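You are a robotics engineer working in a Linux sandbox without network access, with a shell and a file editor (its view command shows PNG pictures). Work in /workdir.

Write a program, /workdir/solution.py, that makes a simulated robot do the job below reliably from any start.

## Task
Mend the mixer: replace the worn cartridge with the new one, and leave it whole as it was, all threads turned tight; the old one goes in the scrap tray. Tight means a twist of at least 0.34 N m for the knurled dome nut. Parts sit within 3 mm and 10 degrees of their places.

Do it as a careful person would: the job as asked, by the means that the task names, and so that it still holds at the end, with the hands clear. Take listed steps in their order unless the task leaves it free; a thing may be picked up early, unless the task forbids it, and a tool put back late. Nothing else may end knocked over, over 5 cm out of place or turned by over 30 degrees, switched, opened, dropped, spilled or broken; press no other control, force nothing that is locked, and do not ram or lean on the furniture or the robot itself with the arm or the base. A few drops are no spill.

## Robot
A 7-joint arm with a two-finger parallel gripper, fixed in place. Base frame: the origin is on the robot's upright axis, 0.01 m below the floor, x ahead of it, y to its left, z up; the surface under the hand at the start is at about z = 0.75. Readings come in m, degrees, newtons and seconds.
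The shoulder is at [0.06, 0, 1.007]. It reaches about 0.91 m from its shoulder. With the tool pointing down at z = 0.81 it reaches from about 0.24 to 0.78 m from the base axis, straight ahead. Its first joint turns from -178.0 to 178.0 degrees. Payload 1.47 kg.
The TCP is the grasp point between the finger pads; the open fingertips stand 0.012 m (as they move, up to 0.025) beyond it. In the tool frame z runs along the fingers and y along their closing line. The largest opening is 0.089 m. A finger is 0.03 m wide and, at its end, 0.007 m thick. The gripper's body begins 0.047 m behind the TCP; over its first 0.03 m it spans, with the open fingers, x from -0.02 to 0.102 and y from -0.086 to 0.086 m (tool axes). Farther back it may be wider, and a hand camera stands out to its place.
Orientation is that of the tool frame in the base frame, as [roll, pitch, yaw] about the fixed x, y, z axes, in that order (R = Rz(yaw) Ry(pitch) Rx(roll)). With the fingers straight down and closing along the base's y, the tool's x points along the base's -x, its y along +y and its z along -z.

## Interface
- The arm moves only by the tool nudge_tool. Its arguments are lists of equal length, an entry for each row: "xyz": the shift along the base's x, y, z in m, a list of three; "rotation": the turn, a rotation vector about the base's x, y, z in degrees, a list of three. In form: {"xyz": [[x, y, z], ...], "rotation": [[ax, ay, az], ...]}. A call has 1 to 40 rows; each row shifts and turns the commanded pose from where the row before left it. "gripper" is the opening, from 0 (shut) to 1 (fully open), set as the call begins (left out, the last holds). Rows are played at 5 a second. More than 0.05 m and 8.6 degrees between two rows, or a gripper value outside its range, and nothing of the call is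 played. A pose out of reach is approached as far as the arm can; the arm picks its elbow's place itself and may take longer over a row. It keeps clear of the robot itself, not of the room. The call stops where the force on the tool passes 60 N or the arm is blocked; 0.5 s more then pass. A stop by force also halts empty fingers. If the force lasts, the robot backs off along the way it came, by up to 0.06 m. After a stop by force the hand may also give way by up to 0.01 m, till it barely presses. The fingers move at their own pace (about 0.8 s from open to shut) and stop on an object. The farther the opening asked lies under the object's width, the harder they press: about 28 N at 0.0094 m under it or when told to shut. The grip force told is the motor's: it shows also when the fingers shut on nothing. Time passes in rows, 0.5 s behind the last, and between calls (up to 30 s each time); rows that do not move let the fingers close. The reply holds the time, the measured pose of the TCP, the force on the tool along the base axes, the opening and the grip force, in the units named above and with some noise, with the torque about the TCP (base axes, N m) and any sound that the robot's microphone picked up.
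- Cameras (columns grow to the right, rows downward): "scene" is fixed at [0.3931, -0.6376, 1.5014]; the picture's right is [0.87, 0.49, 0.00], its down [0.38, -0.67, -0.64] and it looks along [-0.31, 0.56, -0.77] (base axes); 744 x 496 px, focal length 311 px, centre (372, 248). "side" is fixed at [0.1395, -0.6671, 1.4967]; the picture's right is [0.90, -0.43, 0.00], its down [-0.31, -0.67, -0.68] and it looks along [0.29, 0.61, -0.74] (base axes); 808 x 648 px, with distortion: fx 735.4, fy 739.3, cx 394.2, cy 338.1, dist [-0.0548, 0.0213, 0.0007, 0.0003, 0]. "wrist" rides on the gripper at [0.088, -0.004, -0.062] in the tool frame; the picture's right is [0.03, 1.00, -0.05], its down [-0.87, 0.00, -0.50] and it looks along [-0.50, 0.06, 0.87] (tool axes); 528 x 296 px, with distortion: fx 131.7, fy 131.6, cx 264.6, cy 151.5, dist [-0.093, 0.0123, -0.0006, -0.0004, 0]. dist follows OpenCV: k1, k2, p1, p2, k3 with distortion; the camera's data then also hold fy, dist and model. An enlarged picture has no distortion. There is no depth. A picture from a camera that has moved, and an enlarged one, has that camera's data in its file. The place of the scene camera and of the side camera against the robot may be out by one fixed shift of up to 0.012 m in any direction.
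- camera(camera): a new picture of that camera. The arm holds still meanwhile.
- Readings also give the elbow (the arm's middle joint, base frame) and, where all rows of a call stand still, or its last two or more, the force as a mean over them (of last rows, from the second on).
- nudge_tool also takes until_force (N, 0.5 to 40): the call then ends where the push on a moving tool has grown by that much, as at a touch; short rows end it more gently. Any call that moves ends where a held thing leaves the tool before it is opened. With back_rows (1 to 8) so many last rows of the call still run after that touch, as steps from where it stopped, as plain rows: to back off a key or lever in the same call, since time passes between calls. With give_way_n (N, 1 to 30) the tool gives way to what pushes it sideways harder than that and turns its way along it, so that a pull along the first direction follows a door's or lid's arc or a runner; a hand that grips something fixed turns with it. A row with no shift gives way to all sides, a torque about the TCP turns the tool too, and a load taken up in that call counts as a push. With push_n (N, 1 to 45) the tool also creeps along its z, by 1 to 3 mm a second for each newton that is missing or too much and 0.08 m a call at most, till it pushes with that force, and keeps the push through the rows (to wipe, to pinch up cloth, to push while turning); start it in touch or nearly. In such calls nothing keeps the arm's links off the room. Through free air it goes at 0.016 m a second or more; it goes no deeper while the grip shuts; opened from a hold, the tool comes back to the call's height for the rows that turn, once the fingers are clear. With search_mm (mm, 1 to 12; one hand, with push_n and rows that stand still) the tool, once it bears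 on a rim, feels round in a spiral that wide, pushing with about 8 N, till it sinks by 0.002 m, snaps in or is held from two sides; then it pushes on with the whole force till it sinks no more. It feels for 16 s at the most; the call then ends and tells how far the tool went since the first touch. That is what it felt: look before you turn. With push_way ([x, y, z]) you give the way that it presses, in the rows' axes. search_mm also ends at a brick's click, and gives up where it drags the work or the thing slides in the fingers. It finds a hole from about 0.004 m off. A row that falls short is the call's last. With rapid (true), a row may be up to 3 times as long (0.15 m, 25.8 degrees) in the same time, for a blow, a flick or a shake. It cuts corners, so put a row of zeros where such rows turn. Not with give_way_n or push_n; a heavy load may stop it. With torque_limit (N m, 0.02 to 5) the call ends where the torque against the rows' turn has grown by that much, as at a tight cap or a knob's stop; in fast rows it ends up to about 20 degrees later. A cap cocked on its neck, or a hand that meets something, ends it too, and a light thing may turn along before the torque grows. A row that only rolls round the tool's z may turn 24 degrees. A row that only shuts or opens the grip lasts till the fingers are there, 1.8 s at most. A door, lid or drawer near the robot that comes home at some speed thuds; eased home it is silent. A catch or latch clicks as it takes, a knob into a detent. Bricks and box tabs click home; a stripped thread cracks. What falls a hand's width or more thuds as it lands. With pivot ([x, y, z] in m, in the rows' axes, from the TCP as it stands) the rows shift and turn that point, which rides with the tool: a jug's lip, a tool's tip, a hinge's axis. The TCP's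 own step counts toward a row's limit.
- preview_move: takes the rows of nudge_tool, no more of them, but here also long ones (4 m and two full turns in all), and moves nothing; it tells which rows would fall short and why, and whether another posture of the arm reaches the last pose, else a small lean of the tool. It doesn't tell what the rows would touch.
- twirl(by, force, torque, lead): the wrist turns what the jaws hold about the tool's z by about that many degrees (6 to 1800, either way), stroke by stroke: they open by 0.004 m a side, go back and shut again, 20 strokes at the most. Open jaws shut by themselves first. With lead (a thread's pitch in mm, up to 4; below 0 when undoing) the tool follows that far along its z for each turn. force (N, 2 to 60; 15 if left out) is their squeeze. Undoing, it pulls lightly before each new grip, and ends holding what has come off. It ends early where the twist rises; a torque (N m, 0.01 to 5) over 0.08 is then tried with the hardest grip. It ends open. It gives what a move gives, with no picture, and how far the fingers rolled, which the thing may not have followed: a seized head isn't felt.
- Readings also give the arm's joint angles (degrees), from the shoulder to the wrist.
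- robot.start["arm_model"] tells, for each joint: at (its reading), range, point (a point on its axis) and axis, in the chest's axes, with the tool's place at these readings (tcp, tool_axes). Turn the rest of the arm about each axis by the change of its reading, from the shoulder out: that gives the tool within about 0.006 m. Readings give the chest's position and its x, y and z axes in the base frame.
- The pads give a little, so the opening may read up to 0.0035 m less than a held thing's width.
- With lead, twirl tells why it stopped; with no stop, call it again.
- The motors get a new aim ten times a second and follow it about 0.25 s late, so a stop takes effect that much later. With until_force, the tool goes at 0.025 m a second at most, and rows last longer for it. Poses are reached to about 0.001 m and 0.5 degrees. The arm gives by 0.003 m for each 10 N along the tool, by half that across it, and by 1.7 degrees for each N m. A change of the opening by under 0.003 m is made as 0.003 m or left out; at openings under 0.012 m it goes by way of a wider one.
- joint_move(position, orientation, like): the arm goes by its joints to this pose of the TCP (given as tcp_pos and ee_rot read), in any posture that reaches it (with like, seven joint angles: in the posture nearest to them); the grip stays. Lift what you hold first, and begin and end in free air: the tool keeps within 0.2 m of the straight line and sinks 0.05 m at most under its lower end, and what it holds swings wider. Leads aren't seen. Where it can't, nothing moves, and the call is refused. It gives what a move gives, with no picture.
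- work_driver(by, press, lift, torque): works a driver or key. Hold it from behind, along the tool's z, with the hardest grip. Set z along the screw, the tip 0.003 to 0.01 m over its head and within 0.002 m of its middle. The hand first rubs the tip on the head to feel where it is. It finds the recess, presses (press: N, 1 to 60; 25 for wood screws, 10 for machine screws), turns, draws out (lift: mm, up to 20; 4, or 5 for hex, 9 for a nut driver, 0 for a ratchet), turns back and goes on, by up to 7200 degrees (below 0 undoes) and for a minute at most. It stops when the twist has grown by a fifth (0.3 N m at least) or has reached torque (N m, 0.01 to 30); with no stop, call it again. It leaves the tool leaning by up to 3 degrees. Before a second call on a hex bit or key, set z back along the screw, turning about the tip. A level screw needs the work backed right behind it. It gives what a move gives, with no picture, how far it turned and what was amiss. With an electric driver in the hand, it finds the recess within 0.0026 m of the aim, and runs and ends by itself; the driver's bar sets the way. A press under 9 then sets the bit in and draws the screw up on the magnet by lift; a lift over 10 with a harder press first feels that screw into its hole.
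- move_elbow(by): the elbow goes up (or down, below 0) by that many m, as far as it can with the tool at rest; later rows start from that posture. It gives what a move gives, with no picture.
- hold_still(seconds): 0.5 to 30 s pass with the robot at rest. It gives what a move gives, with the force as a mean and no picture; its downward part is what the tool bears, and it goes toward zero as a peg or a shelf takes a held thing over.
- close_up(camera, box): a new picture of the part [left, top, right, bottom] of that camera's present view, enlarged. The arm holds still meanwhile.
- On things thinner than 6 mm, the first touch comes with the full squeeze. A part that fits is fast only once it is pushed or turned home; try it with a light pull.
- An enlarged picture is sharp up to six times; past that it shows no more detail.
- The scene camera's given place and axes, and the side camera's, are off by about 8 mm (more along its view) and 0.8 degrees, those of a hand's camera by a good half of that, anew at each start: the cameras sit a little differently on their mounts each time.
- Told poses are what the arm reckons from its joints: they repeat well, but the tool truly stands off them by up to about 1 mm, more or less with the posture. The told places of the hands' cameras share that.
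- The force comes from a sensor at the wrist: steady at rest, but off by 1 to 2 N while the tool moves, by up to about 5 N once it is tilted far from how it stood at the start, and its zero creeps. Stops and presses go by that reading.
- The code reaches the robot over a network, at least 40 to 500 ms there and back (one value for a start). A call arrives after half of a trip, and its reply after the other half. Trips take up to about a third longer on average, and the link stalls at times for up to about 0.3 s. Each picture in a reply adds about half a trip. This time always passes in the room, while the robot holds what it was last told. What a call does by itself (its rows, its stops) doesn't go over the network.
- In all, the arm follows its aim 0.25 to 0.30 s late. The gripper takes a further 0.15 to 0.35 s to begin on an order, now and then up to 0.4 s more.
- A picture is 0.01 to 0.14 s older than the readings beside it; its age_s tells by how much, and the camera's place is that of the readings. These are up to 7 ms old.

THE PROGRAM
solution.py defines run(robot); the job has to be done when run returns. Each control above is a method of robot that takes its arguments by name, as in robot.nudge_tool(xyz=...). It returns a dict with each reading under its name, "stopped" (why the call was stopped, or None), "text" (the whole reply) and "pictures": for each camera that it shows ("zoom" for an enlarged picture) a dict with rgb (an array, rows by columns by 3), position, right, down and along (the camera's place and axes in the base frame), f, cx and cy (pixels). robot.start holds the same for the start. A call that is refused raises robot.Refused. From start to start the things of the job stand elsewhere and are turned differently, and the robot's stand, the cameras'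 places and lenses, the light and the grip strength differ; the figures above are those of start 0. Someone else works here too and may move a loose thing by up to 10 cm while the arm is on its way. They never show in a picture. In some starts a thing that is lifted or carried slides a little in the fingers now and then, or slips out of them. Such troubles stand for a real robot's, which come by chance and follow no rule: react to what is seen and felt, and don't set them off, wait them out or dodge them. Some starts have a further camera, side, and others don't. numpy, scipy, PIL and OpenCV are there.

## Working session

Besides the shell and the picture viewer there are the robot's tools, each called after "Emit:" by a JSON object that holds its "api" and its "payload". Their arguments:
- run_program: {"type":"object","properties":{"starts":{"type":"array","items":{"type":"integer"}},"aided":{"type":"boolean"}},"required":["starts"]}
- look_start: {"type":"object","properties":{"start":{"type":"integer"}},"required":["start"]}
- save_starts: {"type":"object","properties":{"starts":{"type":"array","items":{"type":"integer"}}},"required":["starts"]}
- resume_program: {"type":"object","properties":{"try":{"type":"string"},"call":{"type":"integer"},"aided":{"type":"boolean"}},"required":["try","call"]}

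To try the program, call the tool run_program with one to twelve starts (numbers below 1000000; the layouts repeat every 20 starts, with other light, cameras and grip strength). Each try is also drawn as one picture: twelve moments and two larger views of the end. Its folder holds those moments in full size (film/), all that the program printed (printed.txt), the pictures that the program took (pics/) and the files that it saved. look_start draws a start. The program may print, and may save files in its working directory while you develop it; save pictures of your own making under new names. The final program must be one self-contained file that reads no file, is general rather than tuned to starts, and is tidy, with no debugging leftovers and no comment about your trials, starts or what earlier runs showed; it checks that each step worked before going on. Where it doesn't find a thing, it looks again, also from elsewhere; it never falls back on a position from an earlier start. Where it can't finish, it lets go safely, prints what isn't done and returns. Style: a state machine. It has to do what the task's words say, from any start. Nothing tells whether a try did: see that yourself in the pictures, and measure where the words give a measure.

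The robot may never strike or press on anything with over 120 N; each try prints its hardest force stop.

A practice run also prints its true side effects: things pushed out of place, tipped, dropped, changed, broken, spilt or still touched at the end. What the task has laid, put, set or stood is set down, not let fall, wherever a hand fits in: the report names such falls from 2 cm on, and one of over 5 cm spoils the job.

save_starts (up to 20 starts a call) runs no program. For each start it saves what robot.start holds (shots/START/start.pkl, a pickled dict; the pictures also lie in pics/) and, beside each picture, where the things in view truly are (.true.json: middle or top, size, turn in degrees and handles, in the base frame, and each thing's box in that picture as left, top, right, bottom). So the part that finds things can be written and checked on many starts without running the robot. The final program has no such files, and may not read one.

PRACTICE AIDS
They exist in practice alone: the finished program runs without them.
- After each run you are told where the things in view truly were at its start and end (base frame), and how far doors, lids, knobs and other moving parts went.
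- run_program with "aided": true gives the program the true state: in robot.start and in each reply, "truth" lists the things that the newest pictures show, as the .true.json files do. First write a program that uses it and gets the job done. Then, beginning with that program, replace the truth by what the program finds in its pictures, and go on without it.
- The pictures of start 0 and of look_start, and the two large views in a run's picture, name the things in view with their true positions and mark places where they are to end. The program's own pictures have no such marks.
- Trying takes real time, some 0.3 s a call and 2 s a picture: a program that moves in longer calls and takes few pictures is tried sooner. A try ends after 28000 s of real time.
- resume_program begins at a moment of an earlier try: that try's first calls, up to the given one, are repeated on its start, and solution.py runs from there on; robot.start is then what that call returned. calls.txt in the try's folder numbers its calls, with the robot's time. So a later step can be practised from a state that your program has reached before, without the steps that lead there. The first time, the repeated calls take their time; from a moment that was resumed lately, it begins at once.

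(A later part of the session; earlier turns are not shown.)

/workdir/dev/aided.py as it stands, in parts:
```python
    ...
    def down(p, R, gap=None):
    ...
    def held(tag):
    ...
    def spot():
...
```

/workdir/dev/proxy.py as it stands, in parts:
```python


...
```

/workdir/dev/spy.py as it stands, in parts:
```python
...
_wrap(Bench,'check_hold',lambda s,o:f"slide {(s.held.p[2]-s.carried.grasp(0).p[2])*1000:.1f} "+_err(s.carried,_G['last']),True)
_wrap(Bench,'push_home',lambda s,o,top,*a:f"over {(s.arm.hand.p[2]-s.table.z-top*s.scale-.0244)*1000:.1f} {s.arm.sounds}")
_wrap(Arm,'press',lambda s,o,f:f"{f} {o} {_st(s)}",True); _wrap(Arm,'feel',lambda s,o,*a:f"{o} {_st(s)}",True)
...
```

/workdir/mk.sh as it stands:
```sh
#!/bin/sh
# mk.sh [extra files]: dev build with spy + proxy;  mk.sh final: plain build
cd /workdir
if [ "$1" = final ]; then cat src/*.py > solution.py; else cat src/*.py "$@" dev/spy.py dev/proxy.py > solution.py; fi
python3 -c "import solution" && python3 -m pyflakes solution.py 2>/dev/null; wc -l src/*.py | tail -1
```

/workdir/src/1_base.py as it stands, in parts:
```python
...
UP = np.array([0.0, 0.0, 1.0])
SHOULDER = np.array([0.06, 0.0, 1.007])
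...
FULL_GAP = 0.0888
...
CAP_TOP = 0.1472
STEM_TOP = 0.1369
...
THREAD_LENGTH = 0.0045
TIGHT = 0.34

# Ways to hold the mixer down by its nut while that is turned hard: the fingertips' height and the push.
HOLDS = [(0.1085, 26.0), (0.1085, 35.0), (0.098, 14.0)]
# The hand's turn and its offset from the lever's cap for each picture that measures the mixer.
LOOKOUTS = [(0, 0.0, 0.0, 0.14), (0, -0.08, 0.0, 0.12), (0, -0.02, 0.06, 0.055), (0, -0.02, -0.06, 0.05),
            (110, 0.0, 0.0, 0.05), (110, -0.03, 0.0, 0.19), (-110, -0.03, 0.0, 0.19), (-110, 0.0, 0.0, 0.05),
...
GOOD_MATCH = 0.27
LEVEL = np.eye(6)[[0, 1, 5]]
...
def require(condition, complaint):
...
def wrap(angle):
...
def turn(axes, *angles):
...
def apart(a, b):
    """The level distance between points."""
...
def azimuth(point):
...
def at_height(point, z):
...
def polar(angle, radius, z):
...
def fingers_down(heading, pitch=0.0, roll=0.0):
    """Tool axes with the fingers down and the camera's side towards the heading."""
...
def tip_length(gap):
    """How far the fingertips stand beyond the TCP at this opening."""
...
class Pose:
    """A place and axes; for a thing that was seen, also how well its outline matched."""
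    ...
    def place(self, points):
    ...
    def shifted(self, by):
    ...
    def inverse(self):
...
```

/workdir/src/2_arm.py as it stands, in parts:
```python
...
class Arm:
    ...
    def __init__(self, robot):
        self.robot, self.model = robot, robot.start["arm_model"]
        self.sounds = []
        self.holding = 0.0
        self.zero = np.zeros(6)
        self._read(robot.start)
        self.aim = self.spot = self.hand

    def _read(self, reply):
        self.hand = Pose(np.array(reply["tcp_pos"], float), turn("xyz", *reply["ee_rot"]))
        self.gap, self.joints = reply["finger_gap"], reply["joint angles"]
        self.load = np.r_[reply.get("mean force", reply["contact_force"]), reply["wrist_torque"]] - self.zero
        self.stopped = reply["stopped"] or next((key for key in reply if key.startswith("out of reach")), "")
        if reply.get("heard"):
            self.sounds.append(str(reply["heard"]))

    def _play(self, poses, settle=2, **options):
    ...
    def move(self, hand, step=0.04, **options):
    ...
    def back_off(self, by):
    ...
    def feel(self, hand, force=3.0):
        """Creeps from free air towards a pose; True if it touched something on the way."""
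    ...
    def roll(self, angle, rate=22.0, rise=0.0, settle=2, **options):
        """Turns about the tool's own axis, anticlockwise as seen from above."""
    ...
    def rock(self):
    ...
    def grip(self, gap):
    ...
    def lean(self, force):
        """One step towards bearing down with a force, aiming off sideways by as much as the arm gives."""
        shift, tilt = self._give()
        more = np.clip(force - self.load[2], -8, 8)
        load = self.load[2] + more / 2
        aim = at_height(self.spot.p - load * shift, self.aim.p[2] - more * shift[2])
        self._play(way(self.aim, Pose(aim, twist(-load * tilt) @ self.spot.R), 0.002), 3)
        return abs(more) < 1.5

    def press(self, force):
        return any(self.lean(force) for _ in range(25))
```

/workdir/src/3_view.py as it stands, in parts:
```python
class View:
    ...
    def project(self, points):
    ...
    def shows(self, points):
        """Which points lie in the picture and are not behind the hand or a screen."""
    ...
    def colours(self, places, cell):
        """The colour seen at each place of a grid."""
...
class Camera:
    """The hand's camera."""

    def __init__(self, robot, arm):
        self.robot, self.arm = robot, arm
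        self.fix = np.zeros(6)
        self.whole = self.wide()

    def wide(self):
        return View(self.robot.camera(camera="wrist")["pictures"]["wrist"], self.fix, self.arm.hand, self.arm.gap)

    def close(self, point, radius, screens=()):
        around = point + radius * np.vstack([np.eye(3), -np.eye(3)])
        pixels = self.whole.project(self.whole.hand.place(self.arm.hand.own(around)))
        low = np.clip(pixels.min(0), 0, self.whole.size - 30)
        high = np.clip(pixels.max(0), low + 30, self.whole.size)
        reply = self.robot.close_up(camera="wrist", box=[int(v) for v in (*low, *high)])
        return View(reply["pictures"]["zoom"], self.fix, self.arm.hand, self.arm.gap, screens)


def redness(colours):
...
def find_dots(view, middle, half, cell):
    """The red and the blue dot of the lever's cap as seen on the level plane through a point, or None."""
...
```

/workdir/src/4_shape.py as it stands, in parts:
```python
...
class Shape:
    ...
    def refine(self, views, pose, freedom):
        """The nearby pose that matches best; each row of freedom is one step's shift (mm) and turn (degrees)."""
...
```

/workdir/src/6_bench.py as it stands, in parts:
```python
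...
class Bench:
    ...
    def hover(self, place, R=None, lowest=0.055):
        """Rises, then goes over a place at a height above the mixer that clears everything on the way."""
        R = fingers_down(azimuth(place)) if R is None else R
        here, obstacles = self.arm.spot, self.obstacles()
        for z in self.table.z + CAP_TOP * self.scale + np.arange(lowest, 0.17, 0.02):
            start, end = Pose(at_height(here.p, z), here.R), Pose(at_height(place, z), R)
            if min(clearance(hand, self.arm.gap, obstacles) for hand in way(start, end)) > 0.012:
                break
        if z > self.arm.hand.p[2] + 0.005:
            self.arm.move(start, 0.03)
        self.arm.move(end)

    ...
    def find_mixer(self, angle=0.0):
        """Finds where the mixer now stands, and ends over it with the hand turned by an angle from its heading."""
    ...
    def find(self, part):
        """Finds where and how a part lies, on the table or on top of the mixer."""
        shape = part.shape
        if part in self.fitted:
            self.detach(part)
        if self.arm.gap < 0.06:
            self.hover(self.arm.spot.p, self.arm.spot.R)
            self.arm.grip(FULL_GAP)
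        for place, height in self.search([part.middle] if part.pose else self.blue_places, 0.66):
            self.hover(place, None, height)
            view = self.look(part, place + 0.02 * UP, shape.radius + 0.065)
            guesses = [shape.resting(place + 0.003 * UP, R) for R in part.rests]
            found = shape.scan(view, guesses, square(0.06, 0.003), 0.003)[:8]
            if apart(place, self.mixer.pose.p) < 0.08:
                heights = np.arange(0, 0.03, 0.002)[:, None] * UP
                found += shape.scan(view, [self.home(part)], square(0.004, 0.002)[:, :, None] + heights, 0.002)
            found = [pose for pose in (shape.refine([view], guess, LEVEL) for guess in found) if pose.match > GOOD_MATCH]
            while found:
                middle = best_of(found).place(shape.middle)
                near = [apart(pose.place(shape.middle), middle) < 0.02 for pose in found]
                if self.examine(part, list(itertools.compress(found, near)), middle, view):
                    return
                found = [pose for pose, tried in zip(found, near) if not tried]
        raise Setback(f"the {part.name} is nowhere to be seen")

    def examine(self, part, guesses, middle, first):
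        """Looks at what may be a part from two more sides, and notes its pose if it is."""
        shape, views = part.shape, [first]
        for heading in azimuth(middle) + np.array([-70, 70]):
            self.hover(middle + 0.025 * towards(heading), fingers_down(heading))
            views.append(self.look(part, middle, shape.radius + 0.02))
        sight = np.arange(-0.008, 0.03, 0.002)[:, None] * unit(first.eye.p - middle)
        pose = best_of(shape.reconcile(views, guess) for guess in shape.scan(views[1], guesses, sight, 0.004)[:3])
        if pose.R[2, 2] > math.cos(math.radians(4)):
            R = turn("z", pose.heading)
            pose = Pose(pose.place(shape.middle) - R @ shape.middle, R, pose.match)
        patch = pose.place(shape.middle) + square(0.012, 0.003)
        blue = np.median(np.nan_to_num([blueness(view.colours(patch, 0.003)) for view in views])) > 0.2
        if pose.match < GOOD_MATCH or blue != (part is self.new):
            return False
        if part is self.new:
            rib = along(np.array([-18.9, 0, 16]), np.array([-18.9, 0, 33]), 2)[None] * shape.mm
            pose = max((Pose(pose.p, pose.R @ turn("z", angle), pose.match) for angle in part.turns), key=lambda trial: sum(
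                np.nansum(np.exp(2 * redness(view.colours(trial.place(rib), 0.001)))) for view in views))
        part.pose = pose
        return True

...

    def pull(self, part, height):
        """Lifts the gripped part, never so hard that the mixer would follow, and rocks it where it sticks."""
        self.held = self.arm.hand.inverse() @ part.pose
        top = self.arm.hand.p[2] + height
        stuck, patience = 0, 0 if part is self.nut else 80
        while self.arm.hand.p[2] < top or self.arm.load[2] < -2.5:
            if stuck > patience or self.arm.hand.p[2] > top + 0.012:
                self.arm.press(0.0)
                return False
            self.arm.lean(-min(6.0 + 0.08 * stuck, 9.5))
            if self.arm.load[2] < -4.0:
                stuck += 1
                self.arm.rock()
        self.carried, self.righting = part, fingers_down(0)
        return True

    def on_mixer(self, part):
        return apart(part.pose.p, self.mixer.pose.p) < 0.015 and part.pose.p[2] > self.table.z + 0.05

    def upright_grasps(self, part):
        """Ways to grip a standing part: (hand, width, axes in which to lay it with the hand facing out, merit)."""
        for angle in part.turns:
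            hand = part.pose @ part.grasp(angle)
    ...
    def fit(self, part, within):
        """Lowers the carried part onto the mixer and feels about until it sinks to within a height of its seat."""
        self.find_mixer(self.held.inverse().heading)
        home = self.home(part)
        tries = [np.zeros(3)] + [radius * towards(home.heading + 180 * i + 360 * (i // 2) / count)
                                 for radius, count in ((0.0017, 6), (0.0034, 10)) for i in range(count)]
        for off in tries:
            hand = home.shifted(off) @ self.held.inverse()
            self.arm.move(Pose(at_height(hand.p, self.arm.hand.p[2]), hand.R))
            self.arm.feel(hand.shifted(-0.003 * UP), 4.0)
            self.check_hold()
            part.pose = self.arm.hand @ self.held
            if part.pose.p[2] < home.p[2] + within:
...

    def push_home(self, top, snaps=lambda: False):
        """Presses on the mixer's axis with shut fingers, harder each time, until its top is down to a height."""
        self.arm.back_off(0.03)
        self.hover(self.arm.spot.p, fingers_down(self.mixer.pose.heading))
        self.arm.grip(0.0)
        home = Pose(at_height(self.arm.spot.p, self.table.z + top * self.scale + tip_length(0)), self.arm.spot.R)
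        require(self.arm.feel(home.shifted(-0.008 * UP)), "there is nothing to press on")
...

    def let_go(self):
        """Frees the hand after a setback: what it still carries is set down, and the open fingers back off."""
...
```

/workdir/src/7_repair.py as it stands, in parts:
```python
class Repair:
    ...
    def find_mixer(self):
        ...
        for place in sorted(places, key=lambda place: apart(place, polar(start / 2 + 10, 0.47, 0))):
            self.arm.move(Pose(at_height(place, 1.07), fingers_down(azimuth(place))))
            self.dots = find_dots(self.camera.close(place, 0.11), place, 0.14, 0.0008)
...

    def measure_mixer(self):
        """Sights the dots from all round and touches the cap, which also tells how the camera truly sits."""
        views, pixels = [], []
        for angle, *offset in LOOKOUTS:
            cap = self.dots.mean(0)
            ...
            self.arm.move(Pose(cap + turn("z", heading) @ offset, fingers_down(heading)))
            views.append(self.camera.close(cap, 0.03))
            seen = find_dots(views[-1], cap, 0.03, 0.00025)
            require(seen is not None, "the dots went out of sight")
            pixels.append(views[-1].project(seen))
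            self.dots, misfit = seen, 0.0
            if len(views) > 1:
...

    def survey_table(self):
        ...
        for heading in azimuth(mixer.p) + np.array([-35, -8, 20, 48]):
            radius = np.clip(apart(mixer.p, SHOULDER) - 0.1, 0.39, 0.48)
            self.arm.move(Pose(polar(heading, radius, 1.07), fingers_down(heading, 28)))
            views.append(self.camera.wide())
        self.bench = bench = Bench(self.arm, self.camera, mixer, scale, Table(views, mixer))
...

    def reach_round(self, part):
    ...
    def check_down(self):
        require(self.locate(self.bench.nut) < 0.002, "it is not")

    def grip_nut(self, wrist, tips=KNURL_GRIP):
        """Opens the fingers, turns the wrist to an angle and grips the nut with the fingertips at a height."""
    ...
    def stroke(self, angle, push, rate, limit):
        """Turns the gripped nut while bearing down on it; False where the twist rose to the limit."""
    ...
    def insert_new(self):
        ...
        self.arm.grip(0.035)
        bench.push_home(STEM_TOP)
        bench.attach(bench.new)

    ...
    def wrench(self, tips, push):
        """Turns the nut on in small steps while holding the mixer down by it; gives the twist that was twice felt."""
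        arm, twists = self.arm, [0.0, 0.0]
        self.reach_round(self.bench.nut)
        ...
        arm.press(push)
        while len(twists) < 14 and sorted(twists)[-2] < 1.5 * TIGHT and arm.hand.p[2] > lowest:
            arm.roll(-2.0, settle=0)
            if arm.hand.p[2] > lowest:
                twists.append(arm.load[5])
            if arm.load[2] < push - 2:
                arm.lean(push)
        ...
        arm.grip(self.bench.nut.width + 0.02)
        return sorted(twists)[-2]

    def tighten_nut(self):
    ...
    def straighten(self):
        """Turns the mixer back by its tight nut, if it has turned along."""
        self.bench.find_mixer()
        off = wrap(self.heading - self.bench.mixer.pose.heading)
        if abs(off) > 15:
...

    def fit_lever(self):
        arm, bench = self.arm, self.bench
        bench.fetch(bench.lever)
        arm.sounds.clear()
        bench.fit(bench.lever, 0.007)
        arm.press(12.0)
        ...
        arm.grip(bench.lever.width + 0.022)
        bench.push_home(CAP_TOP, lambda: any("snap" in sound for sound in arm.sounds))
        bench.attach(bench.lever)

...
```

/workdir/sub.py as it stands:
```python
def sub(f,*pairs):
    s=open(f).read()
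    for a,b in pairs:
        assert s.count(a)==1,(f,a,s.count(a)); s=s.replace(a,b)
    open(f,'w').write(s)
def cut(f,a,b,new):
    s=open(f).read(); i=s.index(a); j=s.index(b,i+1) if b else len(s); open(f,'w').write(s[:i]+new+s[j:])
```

```bash
cd /workdir && cp -r src src_021 && python3 - <<'E'
from sub import *
sub('src/1_base.py',("(0, -0.08, 0.0, 0.12)","(0, -0.06, 0.0, 0.11)"))
sub('src/2_arm.py',
("        self.sounds = []\n",'        self.sounds = ""\n'),
('''        if reply.get("heard"):
            self.sounds.append(str(reply["heard"]))
''','''        self.sounds += f" {reply.get('heard', '')}"

    @property
    def snapped(self):
        """Whether a catch was heard to take, and not to let go since."""
        return self.sounds.rfind("snap") > self.sounds.rfind("pop")
'''),
("        load = self.load[2] + more / 2\n","        load = self.load[2] + (more if abs(force) < abs(self.load[2]) else more / 2)\n"),
('''    def press(self, force):
        return any(self.lean(force) for _ in range(25))
''','''    def press(self, force, until_snap=False):
        for _ in range(25):
            if self.lean(force) or until_snap and self.snapped:
                return
'''))
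sub('src/3_view.py',
('''    """The hand's camera."""
''','''    """The hand's camera. lean is how far the hand has to pitch for it to see a little beyond straight down."""
'''),
('''        self.whole = self.wide()
''','''        self.whole = self.wide()
        rays = np.array([arm.hand.R @ turn("y", angle) @ UP for angle in range(-10, 10)])
        self.lean = float(np.sum(~self.whole.shows(self.whole.eye.p + rays)))
'''))
sub('src/6_bench.py',
("R = fingers_down(azimuth(place)) if R is None else R","R = fingers_down(azimuth(place), self.camera.lean) if R is None else R"),
("        self.find_mixer(self.held.inverse().heading)\n","        self.find_mixer(self.held.inverse().heading)\n        self.arm.sounds = \"\"\n"),
('''            found = [pose for pose in (shape.refine([view], guess, LEVEL) for guess in found) if pose.match > GOOD_MATCH]
''','''            found = [shape.refine([view], guess, LEVEL) for guess in found]
            found = [pose for pose in found if pose.match > GOOD_MATCH]
'''),
('''            pose = max((Pose(pose.p, pose.R @ turn("z", angle), pose.match) for angle in part.turns), key=lambda trial: sum(
                np.nansum(np.exp(2 * redness(view.colours(trial.place(rib), 0.001)))) for view in views))
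''','''            trials = [Pose(pose.p, pose.R @ turn("z", angle), pose.match) for angle in part.turns]
            red = redness(np.array([[view.colours(trial.place(rib), 0.001) for view in views] for trial in trials]))
            pose = trials[np.nansum(np.exp(2 * red), (1, 2, 3)).argmax()]
'''))
cut('src/6_bench.py','    def pull(self','    def on_mixer','''    def pull(self, part, height):
        """Lifts the gripped part and rocks it where it sticks; pulls less hard where the mixer starts to follow."""
        arm = self.arm
        self.held = arm.hand.inverse() @ part.pose
        top, force = arm.hand.p[2] + height, 6.0
        stuck, patience = 0, 0 if part is self.nut else 90
        while arm.hand.p[2] < top or arm.load[2] < -2.5:
            if stuck > patience or arm.hand.p[2] > top + 0.012:
                arm.press(0.0)
                return False
            arm.lean(-force)
            if arm.load[2] < -4.0:
                stuck += 1
                arm.rock()
                if stuck % 8 == 0:
                    lifted = arm.hand.p[2]
                    arm.press(0.0)
                    force = max(force - 1.2, 5.0) if arm.hand.p[2] < lifted - 0.0025 else force + 0.7
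        self.carried, self.righting = part, fingers_down(0)
        return True

''')
cut('src/6_bench.py','    def push_home(self','    def let_go','''    def push_home(self, top, forces):
        """Presses on the mixer's axis with shut fingers, harder each time, until its top snaps or is down."""
        arm = self.arm
        arm.back_off(0.03)
        self.hover(arm.spot.p, fingers_down(self.mixer.pose.heading))
        arm.grip(0.0)
        home = Pose(at_height(arm.spot.p, self.table.z + top * self.scale + tip_length(0)), arm.spot.R)
        require(arm.feel(home.shifted(-0.008 * UP)), "there is nothing to press on")
        require(-0.003 < arm.hand.p[2] - home.p[2] < 0.019, "it does not stand at the right height")
        for force in forces:
            arm.press(force, until_snap=True)
            arm.press(1.0)
            arm.back_off(0.005)
            if arm.snapped or arm.feel(home.shifted(-0.008 * UP)) and arm.hand.p[2] < home.p[2] + 0.0005:
                return
        require(arm.hand.p[2] < home.p[2] + 0.001, "it does not go home")

''')
sub('src/7_repair.py',
('''            views.append(self.camera.close(cap, 0.03))
            seen = find_dots(views[-1], cap, 0.03, 0.00025)
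            require(seen is not None, "the dots went out of sight")
            pixels.append(views[-1].project(seen))
''','''            view = self.camera.close(cap, 0.03)
            seen = find_dots(view, cap, 0.03, 0.00025)
            if seen is None:
                missed += 1
                require(views and missed < 3, "the dots went out of sight")
                continue
            views.append(view)
            pixels.append(view.project(seen))
'''),
("        views, pixels = [], []\n","        views, pixels, missed = [], [], 0\n"),
("            self.arm.move(Pose(at_height(place, 1.07), fingers_down(azimuth(place))))","            self.arm.move(Pose(at_height(place, 1.07), fingers_down(azimuth(place), self.camera.lean)))"),
('''            radius = np.clip(apart(mixer.p, SHOULDER) - 0.1, 0.39, 0.48)
            self.arm.move(Pose(polar(heading, radius, 1.07), fingers_down(heading, 28)))
''','''            radius = np.clip(apart(mixer.p, SHOULDER) - 0.1, 0.39, 0.48) + 0.002 * self.camera.lean
            self.arm.move(Pose(polar(heading, radius, 1.07), fingers_down(heading, 28 + self.camera.lean)))
'''),
('"it is not")','"it is not on its seat")'),
("bench.push_home(STEM_TOP)","bench.push_home(STEM_TOP, [25.0, HARDEST_PUSH])"),
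("        arm.sounds.clear()\n",""),
('''        bench.push_home(CAP_TOP, lambda: any("snap" in sound for sound in arm.sounds))
''','''        if not arm.snapped:
            bench.push_home(CAP_TOP, [HARDEST_PUSH])
        arm.back_off(0.03)
        require(arm.snapped, "it is not fast on the stem")
'''),
('''        self.arm.back_off(0.03)
        self.arm.grip(FULL_GAP)
        self.bench.find_mixer()
''','''        self.arm.grip(FULL_GAP)
        self.bench.find_mixer()
'''),
("arm, twists = self.arm, [0.0, 0.0]","arm, twists = self.arm, [0.0] * 3"),
('''        while len(twists) < 14 and sorted(twists)[-2] < 1.5 * TIGHT and arm.hand.p[2] > lowest:
            arm.roll(-2.0, settle=0)
            if arm.hand.p[2] > lowest:
                twists.append(arm.load[5])
''','''        for _ in range(12):
            arm.roll(-2.0, settle=0)
            if arm.hand.p[2] < lowest:
                break
            twists = sorted(twists + [arm.load[5]])
            if twists[-2] > 1.5 * TIGHT or twists[-3] > 1.27 * TIGHT:
                break
'''),
("        return sorted(twists)[-2]\n","        return twists[-2]\n"))
cut('src/7_repair.py','        self.bench.find_mixer()\n        off = wrap','    def fit_lever','''        for beyond in (0, 10):
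            self.bench.find_mixer()
            off = wrap(self.heading - self.bench.mixer.pose.heading)
            if abs(off) < 15:
                return
            self.reach_round(self.bench.nut)
            self.grip_nut(-off / 2)
            self.stroke(off + beyond, -4.0, 2.0, TIGHT)
            self.arm.grip(self.bench.nut.width + 0.02)
            self.tighten_nut()

''')
sub('src/1_base.py',("TIGHT = 0.34\n","TIGHT = 0.34\nHARDEST_PUSH = 46.0\n"))
sub('dev/spy.py',("{s.arm.sounds}","{s.arm.sounds.split()}"))
E
sed -n '/def measure_mixer/,/def survey_table/p' src/7_repair.py; ./mk.sh
```

```text
    def measure_mixer(self):
        """Sights the dots from all round and touches the cap, which also tells how the camera truly sits."""
        views, pixels, missed = [], [], 0
        for angle, *offset in LOOKOUTS:
            cap = self.dots.mean(0)
            heading = azimuth(cap) + angle
            self.arm.move(Pose(cap + turn("z", heading) @ offset, fingers_down(heading)))
            view = self.camera.close(cap, 0.03)
            seen = find_dots(view, cap, 0.03, 0.00025)
            if seen is None:
                missed += 1
                require(views and missed < 3, "the dots went out of sight")
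                continue
            views.append(view)
            pixels.append(view.project(seen))
            self.dots, misfit = seen, 0.0
            if len(views) > 1:
                self.camera.fix, self.dots, misfit = triangulate(views, pixels, seen)
            require(misfit < 0.0008 and abs(self.dots[0, 2] - TABLE_HEIGHT - CAP_TOP) < 0.05, "the sightings disagree")
        self.arm.grip(0.0)
        cap = self.dots.mean(0) + tip_length(0) * UP
        require(self.arm.feel(Pose(cap - 0.022 * UP, self.arm.spot.R)), "its cap is not where it was seen")
        rise = (self.arm.hand.p[2] - cap[2]) * UP
        self.camera.fix[:3] += rise @ views[-1].eye.R
        self.dots += rise
        self.arm.back_off(0.04)
        self.arm.grip(FULL_GAP)

    def survey_table(self):
 1324 total
```

```bash
cd /workdir && python3 - <<'E'
from sub import *
sub('src/7_repair.py',
('''        self.arm.back_off(0.04)
        self.arm.grip(FULL_GAP)

    def survey''','''        self.arm.back_off(0.04)
        self.arm.grip(FULL_GAP)
        seen = find_dots(self.camera.close(self.dots.mean(0), 0.03), self.dots.mean(0), 0.03, 0.00025)
        require(seen is not None and apart(seen, self.dots).max() < 0.003, "it has moved")

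    def survey'''))
E
./mk.sh
```

```text
 1326 total
```

Emit:
{"api": "run_program", "payload": {"starts": [17,31,11,12,13,19,20,26,34,23,35,37], "aided": true}}

```text
start 17: the program ran to its end; ended at 885 s after 438 calls; force stops 0; side effects: none; picture: runs/023_start17/film.png
truly, at the start (base frame, m): mixer body middle [0.405, -0.156, 0.794], turned -82.0 degrees; new cartridge middle [0.474, 0.215, 0.786], turned -63.0 degrees; knurled dome nut middle [0.438, -0.152, 0.851], turned 43.0 degrees; mixer lever middle [0.405, -0.156, 0.887], turned -82.0 degrees; fct scrap top [0.532, -0.32, 0.751], turned -74.0 degrees; white spares tray middle [0.498, 0.22, 0.753], turned -99.0 degrees
truly, at the end (base frame, m): mixer body middle [0.404, -0.156, 0.794], turned -82.0 degrees; new cartridge middle [0.435, -0.152, 0.852], turned -83.0 degrees; knurled dome nut middle [0.437, -0.152, 0.85], turned 177.0 degrees; mixer lever middle [0.404, -0.156, 0.887], turned -82.0 degrees; worn cartridge middle [0.53, -0.319, 0.786], turned -124.0 degrees; fct scrap top [0.532, -0.32, 0.751], turned -74.0 degrees; scrap tray middle [0.532, -0.32, 0.758], turned -74.0 degrees; mixer leaflet middle [0.775, -0.05, 0.873], turned -84.0 degrees
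The nut is tightened to 0.51 N m.
Could not put the lever on: the lever has moved.
Could not put the lever on: something is in the way of the fingers.
Could not put the lever on: something is in the way of the fingers.
The mixer is mended, and the worn cartridge lies in the scrap tray.
calls 438 wall 915

start 31: the program ran to its end; ended at 807 s after 413 calls; force stops 0; side effects: none; picture: runs/023_start31/film.png
truly, at the start (base frame, m): mixer body middle [0.533, 0.389, 0.781], turned -30.0 degrees; new cartridge middle [0.213, 0.493, 0.772], turned -109.0 degrees; knurled dome nut middle [0.549, 0.417, 0.835], turned 34.0 degrees; mixer lever middle [0.533, 0.389, 0.871], turned -30.0 degrees; fct scrap top [0.616, 0.177, 0.739], turned -52.0 degrees; scrap tray middle [0.616, 0.177, 0.745], turned -52.0 degrees
truly, at the end (base frame, m): mixer body middle [0.531, 0.39, 0.781], turned -32.0 degrees; new cartridge middle [0.548, 0.416, 0.836], turned -32.0 degrees; knurled dome nut middle [0.549, 0.417, 0.835], turned -50.0 degrees; mixer lever middle [0.532, 0.39, 0.871], turned -32.0 degrees; worn cartridge middle [0.615, 0.176, 0.772], turned -72.0 degrees; fct scrap top [0.617, 0.177, 0.739], turned -52.0 degrees; mixer leaflet middle [0.588, 0.614, 0.858], turned -35.0 degrees; scrap tray middle [0.617, 0.177, 0.745], turned -52.0 degrees
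The nut is tightened to 0.52 N m.
The mixer is mended, and the worn cartridge lies in the scrap tray.
calls 413 wall 922

start 11: the program ran to its end; ended at 975 s after 430 calls; force stops 0; side effects: none; picture: runs/023_start11/film.png
truly, at the start (base frame, m): mixer body middle [0.533, 0.389, 0.781], turned -30.0 degrees; new cartridge middle [0.213, 0.493, 0.772], turned -109.0 degrees; knurled dome nut middle [0.549, 0.417, 0.835], turned 34.0 degrees; mixer lever middle [0.533, 0.389, 0.871], turned -30.0 degrees; fct scrap top [0.616, 0.177, 0.739], turned -52.0 degrees; scrap tray middle [0.616, 0.177, 0.745], turned -52.0 degrees
truly, at the end (base frame, m): mixer body middle [0.533, 0.393, 0.781], turned -33.0 degrees; new cartridge middle [0.549, 0.419, 0.836], turned -32.0 degrees; knurled dome nut middle [0.55, 0.42, 0.835], turned -60.0 degrees; mixer lever middle [0.533, 0.393, 0.871], turned -33.0 degrees; worn cartridge middle [0.616, 0.177, 0.772], turned -72.0 degrees; fct scrap top [0.618, 0.178, 0.739], turned -52.0 degrees; mixer leaflet middle [0.588, 0.614, 0.858], turned -35.0 degrees; scrap tray middle [0.618, 0.178, 0.745], turned -52.0 degrees
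The nut is tightened to 0.58 N m.
The mixer is mended, and the worn cartridge lies in the scrap tray.
calls 430 wall 1067

start 12: the program ran to its end; ended at 1030 s after 497 calls; force stops 0; side effects: none; picture: runs/023_start12/film.png
truly, at the start (base frame, m): mixer body middle [0.479, 0.465, 0.781], turned -51.0 degrees; new cartridge middle [0.325, 0.428, 0.773], turned 68.0 degrees; knurled dome nut middle [0.504, 0.485, 0.835], turned -51.0 degrees; mixer lever middle [0.479, 0.465, 0.871], turned -51.0 degrees; fct scrap top [0.674, 0.097, 0.74], turned -36.0 degrees; white spares tray middle [0.308, 0.422, 0.741], turned -36.0 degrees; scrap tray middle [0.674, 0.097, 0.747], turned -36.0 degrees
truly, at the end (base frame, m): mixer body middle [0.481, 0.465, 0.781], turned -52.0 degrees; new cartridge middle [0.505, 0.484, 0.836], turned -52.0 degrees; knurled dome nut middle [0.506, 0.484, 0.835], turned 31.0 degrees; mixer lever middle [0.705, 0.315, 0.752], turned -135.0 degrees; worn cartridge middle [0.671, 0.095, 0.773], turned -81.0 degrees; fct scrap top [0.674, 0.097, 0.74], turned -36.0 degrees; mixer leaflet middle [0.677, 0.573, 0.861], turned -43.0 degrees; scrap tray middle [0.674, 0.097, 0.747], turned -36.0 degrees; white spares tray middle [0.308, 0.422, 0.741], turned -36.0 degrees
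Could not lay the lever aside: it slipped out of the fingers.
Could not lay the nut aside: it slipped out of the fingers.
The nut is tightened to 0.52 N m.
Could not put the lever on: it slipped out of the fingers.
Could not put the lever on: the lever is out of reach.
Could not put the lever on: the lever is out of reach.
Could not put the lever on: the lever is out of reach.
Could not put the lever on: the lever is out of reach.
Could not put the lever on: the lever is out of reach.
Could not put the lever on: the lever is out of reach.
Could not put the lever on: the lever is out of reach.
Not done: put the lever on.
Not done: inspect the mixer.
calls 497 wall 1112

start 13: the program ran to its end; ended at 1156 s after 527 calls; force stops 0; side effects: none; picture: runs/023_start13/film.png
truly, at the start (base frame, m): mixer body middle [0.45, 0.308, 0.789], turned -33.0 degrees; new cartridge middle [0.159, 0.509, 0.78], turned -86.0 degrees; knurled dome nut middle [0.468, 0.336, 0.845], turned -33.0 degrees; mixer lever middle [0.45, 0.308, 0.882], turned -33.0 degrees; fct scrap top [0.64, 0.161, 0.745], turned -21.0 degrees; white spares tray middle [0.173, 0.522, 0.748], turned -77.0 degrees
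truly, at the end (base frame, m): mixer body middle [0.445, 0.315, 0.789], turned -45.0 degrees; new cartridge middle [0.468, 0.338, 0.846], turned -45.0 degrees; knurled dome nut middle [0.469, 0.339, 0.845], turned 75.0 degrees; mixer lever middle [0.445, 0.315, 0.882], turned -45.0 degrees; worn cartridge middle [0.638, 0.16, 0.78], turned -75.0 degrees; fct scrap top [0.64, 0.161, 0.745], turned -21.0 degrees; mixer leaflet middle [0.64, 0.604, 0.873], turned -38.0 degrees; scrap tray middle [0.64, 0.161, 0.753], turned -21.0 degrees
The nut is tightened to 0.54 N m.
The mixer is mended, and the worn cartridge lies in the scrap tray.
calls 527 wall 1285

start 19: the program ran to its end; ended at 799 s after 382 calls; force stops 0; side effects: none; picture: runs/023_start19/film.png
truly, at the start (base frame, m): mixer body middle [0.522, 0.212, 0.791], turned -38.0 degrees; new cartridge middle [0.38, 0.416, 0.783], turned -137.0 degrees; knurled dome nut middle [0.541, 0.237, 0.844], turned -38.0 degrees; mixer lever middle [0.522, 0.213, 0.88], turned -38.0 degrees; fct scrap top [0.624, -0.073, 0.75], turned -44.0 degrees; white spares tray middle [0.406, 0.428, 0.753], turned -54.0 degrees
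truly, at the end (base frame, m): mixer body middle [0.522, 0.214, 0.791], turned -38.0 degrees; new cartridge middle [0.54, 0.238, 0.846], turned -38.0 degrees; knurled dome nut middle [0.541, 0.239, 0.844], turned -169.0 degrees; mixer lever middle [0.522, 0.214, 0.88], turned -38.0 degrees; worn cartridge middle [0.622, -0.074, 0.783], turned -97.0 degrees; fct scrap top [0.624, -0.073, 0.75], turned -44.0 degrees; mixer leaflet middle [0.753, 0.334, 0.87], turned -54.0 degrees; white spares tray middle [0.406, 0.428, 0.753], turned -54.0 degrees; scrap tray middle [0.624, -0.073, 0.757], turned -44.0 degrees
The nut is tightened to 0.61 N m.
The mixer is mended, and the worn cartridge lies in the scrap tray.
calls 382 wall 865

start 20: the program ran to its end; ended at 1254 s after 645 calls; force stops 0; side effects: none; picture: runs/023_start20/film.png
truly, at the start (base frame, m): mixer body middle [0.395, -0.061, 0.795], turned -86.0 degrees; new cartridge middle [0.449, 0.137, 0.787], turned 7.0 degrees; knurled dome nut middle [0.427, -0.059, 0.849], turned -109.0 degrees; mixer lever middle [0.395, -0.061, 0.884], turned -86.0 degrees; fct scrap top [0.37, -0.351, 0.754], turned -113.0 degrees; scrap tray middle [0.37, -0.351, 0.761], turned -113.0 degrees
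truly, at the end (base frame, m): mixer body middle [0.396, -0.059, 0.795], turned -85.0 degrees; new cartridge middle [0.426, -0.057, 0.85], turned -86.0 degrees; knurled dome nut middle [0.427, -0.057, 0.848], turned -130.0 degrees; mixer lever middle [0.396, -0.059, 0.884], turned -85.0 degrees; worn cartridge middle [0.369, -0.348, 0.787], turned -139.0 degrees; fct scrap top [0.37, -0.351, 0.754], turned -113.0 degrees; white spares tray middle [0.46, 0.155, 0.756], turned -126.0 degrees; mixer leaflet middle [0.718, -0.19, 0.878], turned -97.0 degrees; scrap tray middle [0.37, -0.351, 0.762], turned -113.0 degrees
Could not start the nut: it slipped out of the fingers.
Could not check the nut is down: it is not on its seat.
Could not start the nut: the nut has moved.
Could not check the nut is down: it is not on its seat.
Could not start the nut: it slipped out of the fingers.
Could not check the nut is down: it is not on its seat.
The nut is tightened to 0.61 N m.
Could not put the lever on: there is nothing to press on.
Could not put the lever on: something is in the way of the fingers.
The mixer is mended, and the worn cartridge lies in the scrap tray.
calls 645 wall 1370

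start 26: the program ran to its end; ended at 874 s after 443 calls; force stops 0; side effects: none; picture: runs/023_start26/film.png
truly, at the start (base frame, m): mixer body middle [0.498, 0.127, 0.798], turned -50.0 degrees; new cartridge middle [0.309, 0.296, 0.789], turned 168.0 degrees; knurled dome nut middle [0.523, 0.149, 0.855], turned -50.0 degrees; mixer lever middle [0.498, 0.128, 0.893], turned -50.0 degrees; fct scrap top [0.608, -0.076, 0.754], turned -22.0 degrees; scrap tray middle [0.608, -0.076, 0.761], turned -22.0 degrees
truly, at the end (base frame, m): mixer body middle [0.496, 0.13, 0.798], turned -50.0 degrees; new cartridge middle [0.521, 0.151, 0.856], turned -50.0 degrees; knurled dome nut middle [0.522, 0.152, 0.855], turned 77.0 degrees; mixer lever middle [0.496, 0.13, 0.893], turned -50.0 degrees; worn cartridge middle [0.606, -0.076, 0.789], turned -98.0 degrees; fct scrap top [0.608, -0.076, 0.754], turned -22.0 degrees; mixer leaflet middle [0.702, 0.351, 0.876], turned -53.0 degrees; scrap tray middle [0.608, -0.076, 0.761], turned -22.0 degrees; white spares tray middle [0.295, 0.317, 0.756], turned -101.0 degrees
Could not put the new cartridge in: it slipped out of the fingers.
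The nut is tightened to 0.48 N m.
The mixer is mended, and the worn cartridge lies in the scrap tray.
calls 443 wall 976

start 34: the program ran to its end; ended at 1322 s after 615 calls; force stops 0; side effects: none; picture: runs/023_start34/film.png
truly, at the start (base frame, m): mixer body middle [0.479, 0.415, 0.778], turned -77.0 degrees; new cartridge middle [0.145, 0.551, 0.771], turned -90.0 degrees; knurled dome nut middle [0.509, 0.422, 0.83], turned -77.0 degrees; mixer lever middle [0.479, 0.415, 0.864], turned -77.0 degrees; fct scrap top [0.601, 0.224, 0.739], turned -32.0 degrees; white spares tray middle [0.15, 0.566, 0.741], turned -50.0 degrees
truly, at the end (base frame, m): mixer body middle [0.491, 0.423, 0.778], turned -77.0 degrees; new cartridge middle [0.52, 0.429, 0.832], turned -76.0 degrees; knurled dome nut middle [0.285, 0.63, 0.75], turned -135.0 degrees; mixer lever middle [0.299, 0.497, 0.752], turned -26.0 degrees; worn cartridge middle [0.6, 0.224, 0.771], turned -67.0 degrees; fct scrap top [0.601, 0.224, 0.739], turned -32.0 degrees; mixer leaflet middle [0.568, 0.623, 0.866], turned -35.0 degrees; scrap tray middle [0.601, 0.224, 0.746], turned -32.0 degrees; white spares tray middle [0.15, 0.566, 0.741], turned -50.0 degrees
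Could not put the new cartridge in: stopped in row 4: the arm was blocked; the commanded pose is now the measured one.
Could not put the new cartridge in: stopped in row 5: the arm was blocked; the commanded pose is now the measured one.
Could not put the new cartridge in: stopped in row 4: the arm was blocked; the commanded pose is now the measured one.
Could not put the new cartridge in: stopped in row 5: the arm was blocked; the commanded pose is now the measured one.
Could not put the new cartridge in: stopped in row 5: the arm was blocked; the commanded pose is now the measured one.
Could not put the new cartridge in: stopped in row 5: the arm was blocked; the commanded pose is now the measured one.
Could not put the new cartridge in: stopped in row 5: the arm was blocked; the commanded pose is now the measured one.
Could not put the new cartridge in: stopped in row 5: the arm was blocked; the commanded pose is now the measured one.
Not done: put the new cartridge in.
Not done: start the nut.
Not done: screw the nut down.
Not done: check the nut is down.
Not done: tighten the nut.
Not done: straighten the mixer.
Not done: put the lever on.
Not done: inspect the mixer.
calls 615 wall 1289

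start 23: the program ran to its end; ended at 934 s after 458 calls; force stops 0; side effects: none; picture: runs/023_start23/film.png
truly, at the start (base frame, m): mixer body middle [0.375, 0.074, 0.781], turned -81.0 degrees; new cartridge middle [0.354, 0.287, 0.773], turned 167.0 degrees; knurled dome nut middle [0.406, 0.079, 0.836], turned -63.0 degrees; mixer lever middle [0.375, 0.074, 0.87], turned -81.0 degrees; fct scrap top [0.502, -0.224, 0.74], turned -94.0 degrees; scrap tray middle [0.502, -0.224, 0.747], turned -94.0 degrees
truly, at the end (base frame, m): mixer body middle [0.375, 0.075, 0.781], turned -83.0 degrees; new cartridge middle [0.405, 0.078, 0.836], turned -84.0 degrees; knurled dome nut middle [0.406, 0.079, 0.834], turned -39.0 degrees; mixer lever middle [0.375, 0.075, 0.87], turned -84.0 degrees; worn cartridge middle [0.5, -0.223, 0.773], turned -117.0 degrees; fct scrap top [0.502, -0.224, 0.74], turned -94.0 degrees; white spares tray middle [0.379, 0.273, 0.742], turned -79.0 degrees; mixer leaflet middle [0.76, 0.084, 0.865], turned -76.0 degrees; scrap tray middle [0.502, -0.224, 0.747], turned -94.0 degrees
Could not start the nut: it slipped out of the fingers.
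Could not check the nut is down: it is not on its seat.
The nut is tightened to 0.60 N m.
The mixer is mended, and the worn cartridge lies in the scrap tray.
calls 458 wall 1045

start 35: the program ran to its end; ended at 1019 s after 506 calls; force stops 0; side effects: none; picture: runs/023_start35/film.png
truly, at the start (base frame, m): mixer body middle [0.477, 0.345, 0.788], turned -37.0 degrees; new cartridge middle [0.256, 0.542, 0.78], turned -163.0 degrees; knurled dome nut middle [0.496, 0.371, 0.842], turned -37.0 degrees; mixer lever middle [0.477, 0.345, 0.878], turned -37.0 degrees; fct scrap top [0.688, 0.108, 0.747], turned -55.0 degrees; white spares tray middle [0.278, 0.534, 0.749], turned -46.0 degrees
truly, at the end (base frame, m): mixer body middle [0.477, 0.344, 0.788], turned -36.0 degrees; new cartridge middle [0.495, 0.369, 0.844], turned -36.0 degrees; knurled dome nut middle [0.496, 0.37, 0.842], turned -118.0 degrees; mixer lever middle [0.478, 0.344, 0.878], turned -36.0 degrees; worn cartridge middle [0.686, 0.108, 0.78], turned -80.0 degrees; fct scrap top [0.688, 0.108, 0.747], turned -55.0 degrees; mixer leaflet middle [0.717, 0.546, 0.868], turned -42.0 degrees; white spares tray middle [0.278, 0.534, 0.749], turned -46.0 degrees; scrap tray middle [0.688, 0.108, 0.754], turned -55.0 degrees
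The nut is tightened to 0.46 N m.
The mixer is mended, and the worn cartridge lies in the scrap tray.
calls 506 wall 1148

start 37: the program ran to its end; ended at 821 s after 403 calls; force stops 0; side effects: none; picture: runs/023_start37/film.png
truly, at the start (base frame, m): mixer body middle [0.405, -0.156, 0.794], turned -82.0 degrees; new cartridge middle [0.474, 0.215, 0.786], turned -63.0 degrees; knurled dome nut middle [0.438, -0.152, 0.851], turned 43.0 degrees; mixer lever middle [0.405, -0.156, 0.887], turned -82.0 degrees; fct scrap top [0.532, -0.32, 0.751], turned -74.0 degrees
truly, at the end (base frame, m): mixer body middle [0.404, -0.158, 0.794], turned -80.0 degrees; new cartridge middle [0.435, -0.152, 0.852], turned -80.0 degrees; knurled dome nut middle [0.437, -0.152, 0.85], turned -143.0 degrees; mixer lever middle [0.404, -0.158, 0.887], turned -80.0 degrees; worn cartridge middle [0.53, -0.32, 0.786], turned -124.0 degrees; fct scrap top [0.532, -0.321, 0.751], turned -74.0 degrees; scrap tray middle [0.532, -0.321, 0.758], turned -74.0 degrees; mixer leaflet middle [0.775, -0.05, 0.873], turned -84.0 degrees
The nut is tightened to 0.46 N m.
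The mixer is mended, and the worn cartridge lies in the scrap tray.
calls 403 wall 914
```

```bash
cd /workdir && echo == 34; awk '/insert_new/{f=1} f' runs/023_start34/trace.txt | cut -c1-170 | head -48; echo == 12; awk '/fit_lever/{f=1} f' runs/023_start12/trace.txt | cut -c1-170 | head -24; grep -n -A14 "lay_aside" runs/023_start12/trace.txt | cut -c1-170 | head -20
```

```text
== 34
 196 insert_new 
 196   find new cartridge
 202       examine = True first 0.47 new cartridge m0.45 at [146.3 551.5 739.4] h-0.5 tilt0 ERR [0.3 0.5 0.1] yaw-1 truetilt0
 207       feel = False p[146.2 551.9 808.5] w-82 lean0.4 F[ 0.1 -0.1  0.2] T[-0.01  0.    0.02] gap30.0
 207     approach = new cartridge m0.53 d[-0.  0.  0.] p[146.2 551.9 808.5] w-82 lean0.4 F[ 0.1 -0.1  0.2] T[-0.01  0.    0.02] gap30.0
 209     pull = True p[145.9 552.5 813.1] w-82 lean0.4 F[-0.1 -0.5 -0.3] T[ 0.07 -0.01  0.01] gap8.4
 209   fit new cartridge 0.017
 212       find_mixer = mixer m0.46 at [514.3 423.8 735.4] h10.1 tilt0 ERR [0.6 0.4 0.7] yaw0 truetilt0
 214       feel = True p[514.6 423.8 880.9] w-33 lean0.6 F[0.  0.2 0.7] T[-0.03  0.02  0.  ] gap8.4
 215       check_hold = slide -0.1 new cartridge m0.31 at [514.5 423.5 811.8] h10.2 tilt0 ERR [-0.3 -0.7 -0.5] yaw-1 truetilt0
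 215     = over seat 12.5 p[514.6 423.8 880.9] w-33 lean0.6 F[0.  0.2 0.7] T[-0.03  0.02  0.  ] gap8.4
 216   push_home 0.1369
 221       feel = True p[515.5 423.7 899.4] w-33 lean0.1 F[ 0.1 -0.2  0.8] T[0.   0.04 0.01] gap0.0
 226       press = 25.0 None p[515.6 423.8 894.7] w-33 lean0.2 F[ 1.4  1.1 23.8] T[0.02 0.13 0.01] gap0.0
 230       press = 1.0 None p[515.5 423.6 894.7] w-33 lean0.4 F[ 0.6 -0.1  0.6] T[0.08 0.06 0.  ] gap0.0
 232       feel = True p[515.2 423.7 894.6] w-33 lean0.4 F[ 0.2 -0.1 -0.3] T[0.   0.01 0.01] gap0.0
 240       !! press: stopped in row 4: the arm was blocked; the commanded pose is now the measured one gap 0.0 F [-0.2 -0.5 44.6  0.  -0.   0. ]
 240 recover 
 242 insert_new 
 242   find new cartridge
 250       examine = True first 0.56 new cartridge m0.52 at [514.3 423.9 799.8] h10.9 tilt0 ERR [ 0.4 -0.3  0.5] yaw-0 truetilt0
 255       feel = False p[514.3 424.3 868.7] w-32 lean0.1 F[-0.1  0.1  0.1] T[-0.03 -0.01  0.01] gap30.8
 255     approach = new cartridge m0.51 d[0.2 0.1 0. ] p[514.3 424.3 868.7] w-32 lean0.1 F[-0.1  0.1  0.1] T[-0.03 -0.01  0.01] gap30.8
 263     pull = True p[514.4 424.5 895.7] w-32 lean0.1 F[ 0.4 -0.1 -0.4] T[0.01 0.08 0.  ] gap8.4
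 263   fit new cartridge 0.017
 266       find_mixer = mixer m0.46 at [514.7 424.2 735.4] h10.6 tilt0 ERR [-0.1 -0.4  0.7] yaw1 truetilt0
 268       feel = True p[514.4 423.9 881.3] w-33 lean0.1 F[0.6 0.7 1.1] T[-0.09  0.03  0.01] gap8.4
 269       check_hold = slide -0.7 new cartridge m0.32 at [514.6 423.6 812.8] h10.6 tilt0 ERR [ 0.6 -0.5  0.5] yaw-0 truetilt0
 269     = over seat 13.5 p[514.4 423.9 881.3] w-33 lean0.1 F[0.6 0.7 1.1] T[-0.09  0.03  0.01] gap8.4
 270   push_home 0.1369
 275       feel = True p[514.2 424.3 899.7] w-33 lean0.2 F[ 0.  -0.4  0.8] T[0.   0.03 0.  ] gap0.0
 280       press = 25.0 None p[514.7 423.5 894.8] w-32 lean0.2 F[ 0.7  0.1 24.2] T[-0.03  0.04  0.  ] gap0.0
 284       press = 1.0 None p[514.4 423.3 894.9] w-32 lean0.2 F[-0.   0.2  0.4] T[-0.05 -0.02 -0.01] gap0.0
 286       feel = True p[514.7 423.9 894.8] w-32 lean0.2 F[-0.3  0.1  0.6] T[-0.08  0.04  0.  ] gap0.0
 293       !! press: stopped in row 5: the arm was blocked; the commanded pose is now the measured one gap 0.0 F [-2.  -0.5 46.4 -0.1  0.1  0. ]
 293 recover 
 295 insert_new 
 295   find new cartridge
 303       examine = True first 0.53 new cartridge m0.51 at [514.5 423.6 800.1] h10.5 tilt0 ERR [-0.4  0.5  0.8] yaw-1 truetilt2
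 308       feel = False p[514.4 424.  868.8] w-33 lean0.1 F[0.2 0.2 0.1] T[-0.02  0.03  0.  ] gap30.4
 308     approach = new cartridge m0.45 d[-0.1 -0.   0. ] p[514.4 424.  868.8] w-33 lean0.1 F[0.2 0.2 0.1] T[-0.02  0.03  0.  ] gap30.4
 316     pull = True p[515.2 424.1 897.5] w-32 lean0.3 F[ 0.   0.1 -0.1] T[-0.02 -0.    0.  ] gap8.4
 316   fit new cartridge 0.017
 319       find_mixer = mixer m0.45 at [515.3 425.  735.4] h10.9 tilt0 ERR [0.6 0.3 0.7] yaw-0 truetilt0
 321       feel = True p[515.6 424.4 881.1] w-32 lean0.0 F[0.2 0.1 0.9] T[ 0.04 -0.01  0.01] gap8.4
 322       check_hold = slide 0.1 new cartridge m0.41 at [515.4 424.5 811.8] h11.0 tilt0 ERR [-0.4  0.3 -0.5] yaw-0 truetilt0
 322     = over seat 12.5 p[515.6 424.4 881.1] w-32 lean0.0 F[0.2 0.1 0.9] T[ 0.04 -0.01  0.01] gap8.4
 323   push_home 0.1369
== 12
 389 fit_lever 
 389   find lever
 395       examine = True first 0.53 lever m0.47 at [651.3 300.7 764. ] h-140.4 tilt176 ERR [ 0.6  0.6 -0.5] yaw-179 truetilt175
 400       feel = False p[655.6 295.8 775.7] w-77 lean27.9 F[-0.2 -0.   0.3] T[0.   0.04 0.01] gap62.9
 400     approach = lever m0.56 d[-0.9  0.8  0. ] p[655.6 295.8 775.7] w-77 lean27.9 F[-0.2 -0.   0.3] T[0.   0.04 0.01] gap62.9
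 402     pull = True p[656.  296.3 781.2] w-77 lean27.9 F[-0.5  0.1 -0.9] T[-0.01  0.   -0.01] gap40.3
 402   lay 
 406       feel = True p[570.7 235.5 763.6] w4 lean62.2 F[0.1 0.1 1.1] T[ 0.02 -0.04 -0.02] gap40.0
 408     = p[530.8 214.6 787. ] w4 lean62.2 F[-0.3  0.   0.9] T[ 0.03 -0.04  0.  ] gap62.2
 408   find lever
 415       examine = True first 0.41 lever m0.41 at [582.4 239.9 754.9] h-61.1 tilt89 ERR [ 1.6  0.9 -1.4] yaw90 truetilt90
 420       feel = False p[582.2 294.3 763.6] w-90 lean0.3 F[-0.2 -0.   0.4] T[-0.02 -0.04 -0.01] gap28.1
 420     approach = lever m0.41 d[-0.8  0.9  0. ] p[582.2 294.3 763.6] w-90 lean0.3 F[-0.2 -0.   0.4] T[-0.02 -0.04 -0.01] gap28.1
 422     pull = True p[583.3 294.9 768.3] w-90 lean0.3 F[-0.4 -0.2 -0.6] T[ 0.05 -0.04 -0.01] gap6.7
 422   lay 
 423     !! lay: it slipped out of the fingers gap 0.0 F [-0.3 -0.3  0.6 -0.  -0.  -0. ]
 423 recover 
 425 fit_lever 
 425   find lever
 440       examine = True first 0.47 lever m0.41 at [696.6 280.9 756.5] h-133.7 tilt90 ERR [0.6 0.8 0.4] yaw-89 truetilt90
 440   !! fit_lever: the lever is out of reach gap 0.0888 F [ 0.1 -0.   0.3 -0.   0.  -0. ]
 440 recover 
 442 fit_lever 
 442   find lever
13:  71 lay_aside 
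14-  71   lay 
15-  73     !! lay: it slipped out of the fingers gap 0.0 F [ 0.1 -0.4  0.   0.   0.   0. ]
16-  73 recover 
17-  75 check_off lever
18-  75     find lever
19-  90         examine = True first 0.66 lever m0.49 at [651.3 300.7 763.8] h-140.3 tilt176 ERR [ 0.7  0.7 -0.5] yaw-179 truetilt175
20-  90     locate = inf
21-  90 unscrew_nut 
22-  92     find_mixer = mixer m0.50 at [504.  486.  737.1] h39.3 tilt0 ERR [0.4 0.9 1.5] yaw0 truetilt0
23-  97       feel = False p[504.4 486.2 844.7] w-8 lean0.3 F[-0.1 -0.1  0.3] T[ 0.01 -0.03  0.  ] gap72.9
24-  97     approach = mixer m0.42 d[-0.2  0.2  0. ] p[504.4 486.2 844.7] w-8 lean0.3 F[-0.1 -0.1  0.3] T[ 0.01 -0.03  0.  ] gap72.9
25- 104       press = 12.0 None p[504.4 486.3 848.2] w-135 lean0.1 F[ 0.2  0.9 11.9] T[ 0.13 -0.43 -0.05] gap50.3
26- 109       press = 0.0 None p[503.9 485.4 847.9] w-115 lean0.1 F[-0.5 -0.4 -3.9] T[-0.12  0.23  0.  ] gap50.3
27- 109     stroke = 20 True yaws 19/-51 p[503.9 485.4 847.9] w-115 lean0.1 F[-0.5 -0.4 -3.9] T[-0.12  0.23  0.  ] gap50.3
--
52: 184 lay_aside 
53- 184   lay 
54- 187     !! lay: it slipped out of the fingers gap 0.0389 F [-0.1  0.1  0.1 -0.  -0.   0. ]
55- 187 recover 
```

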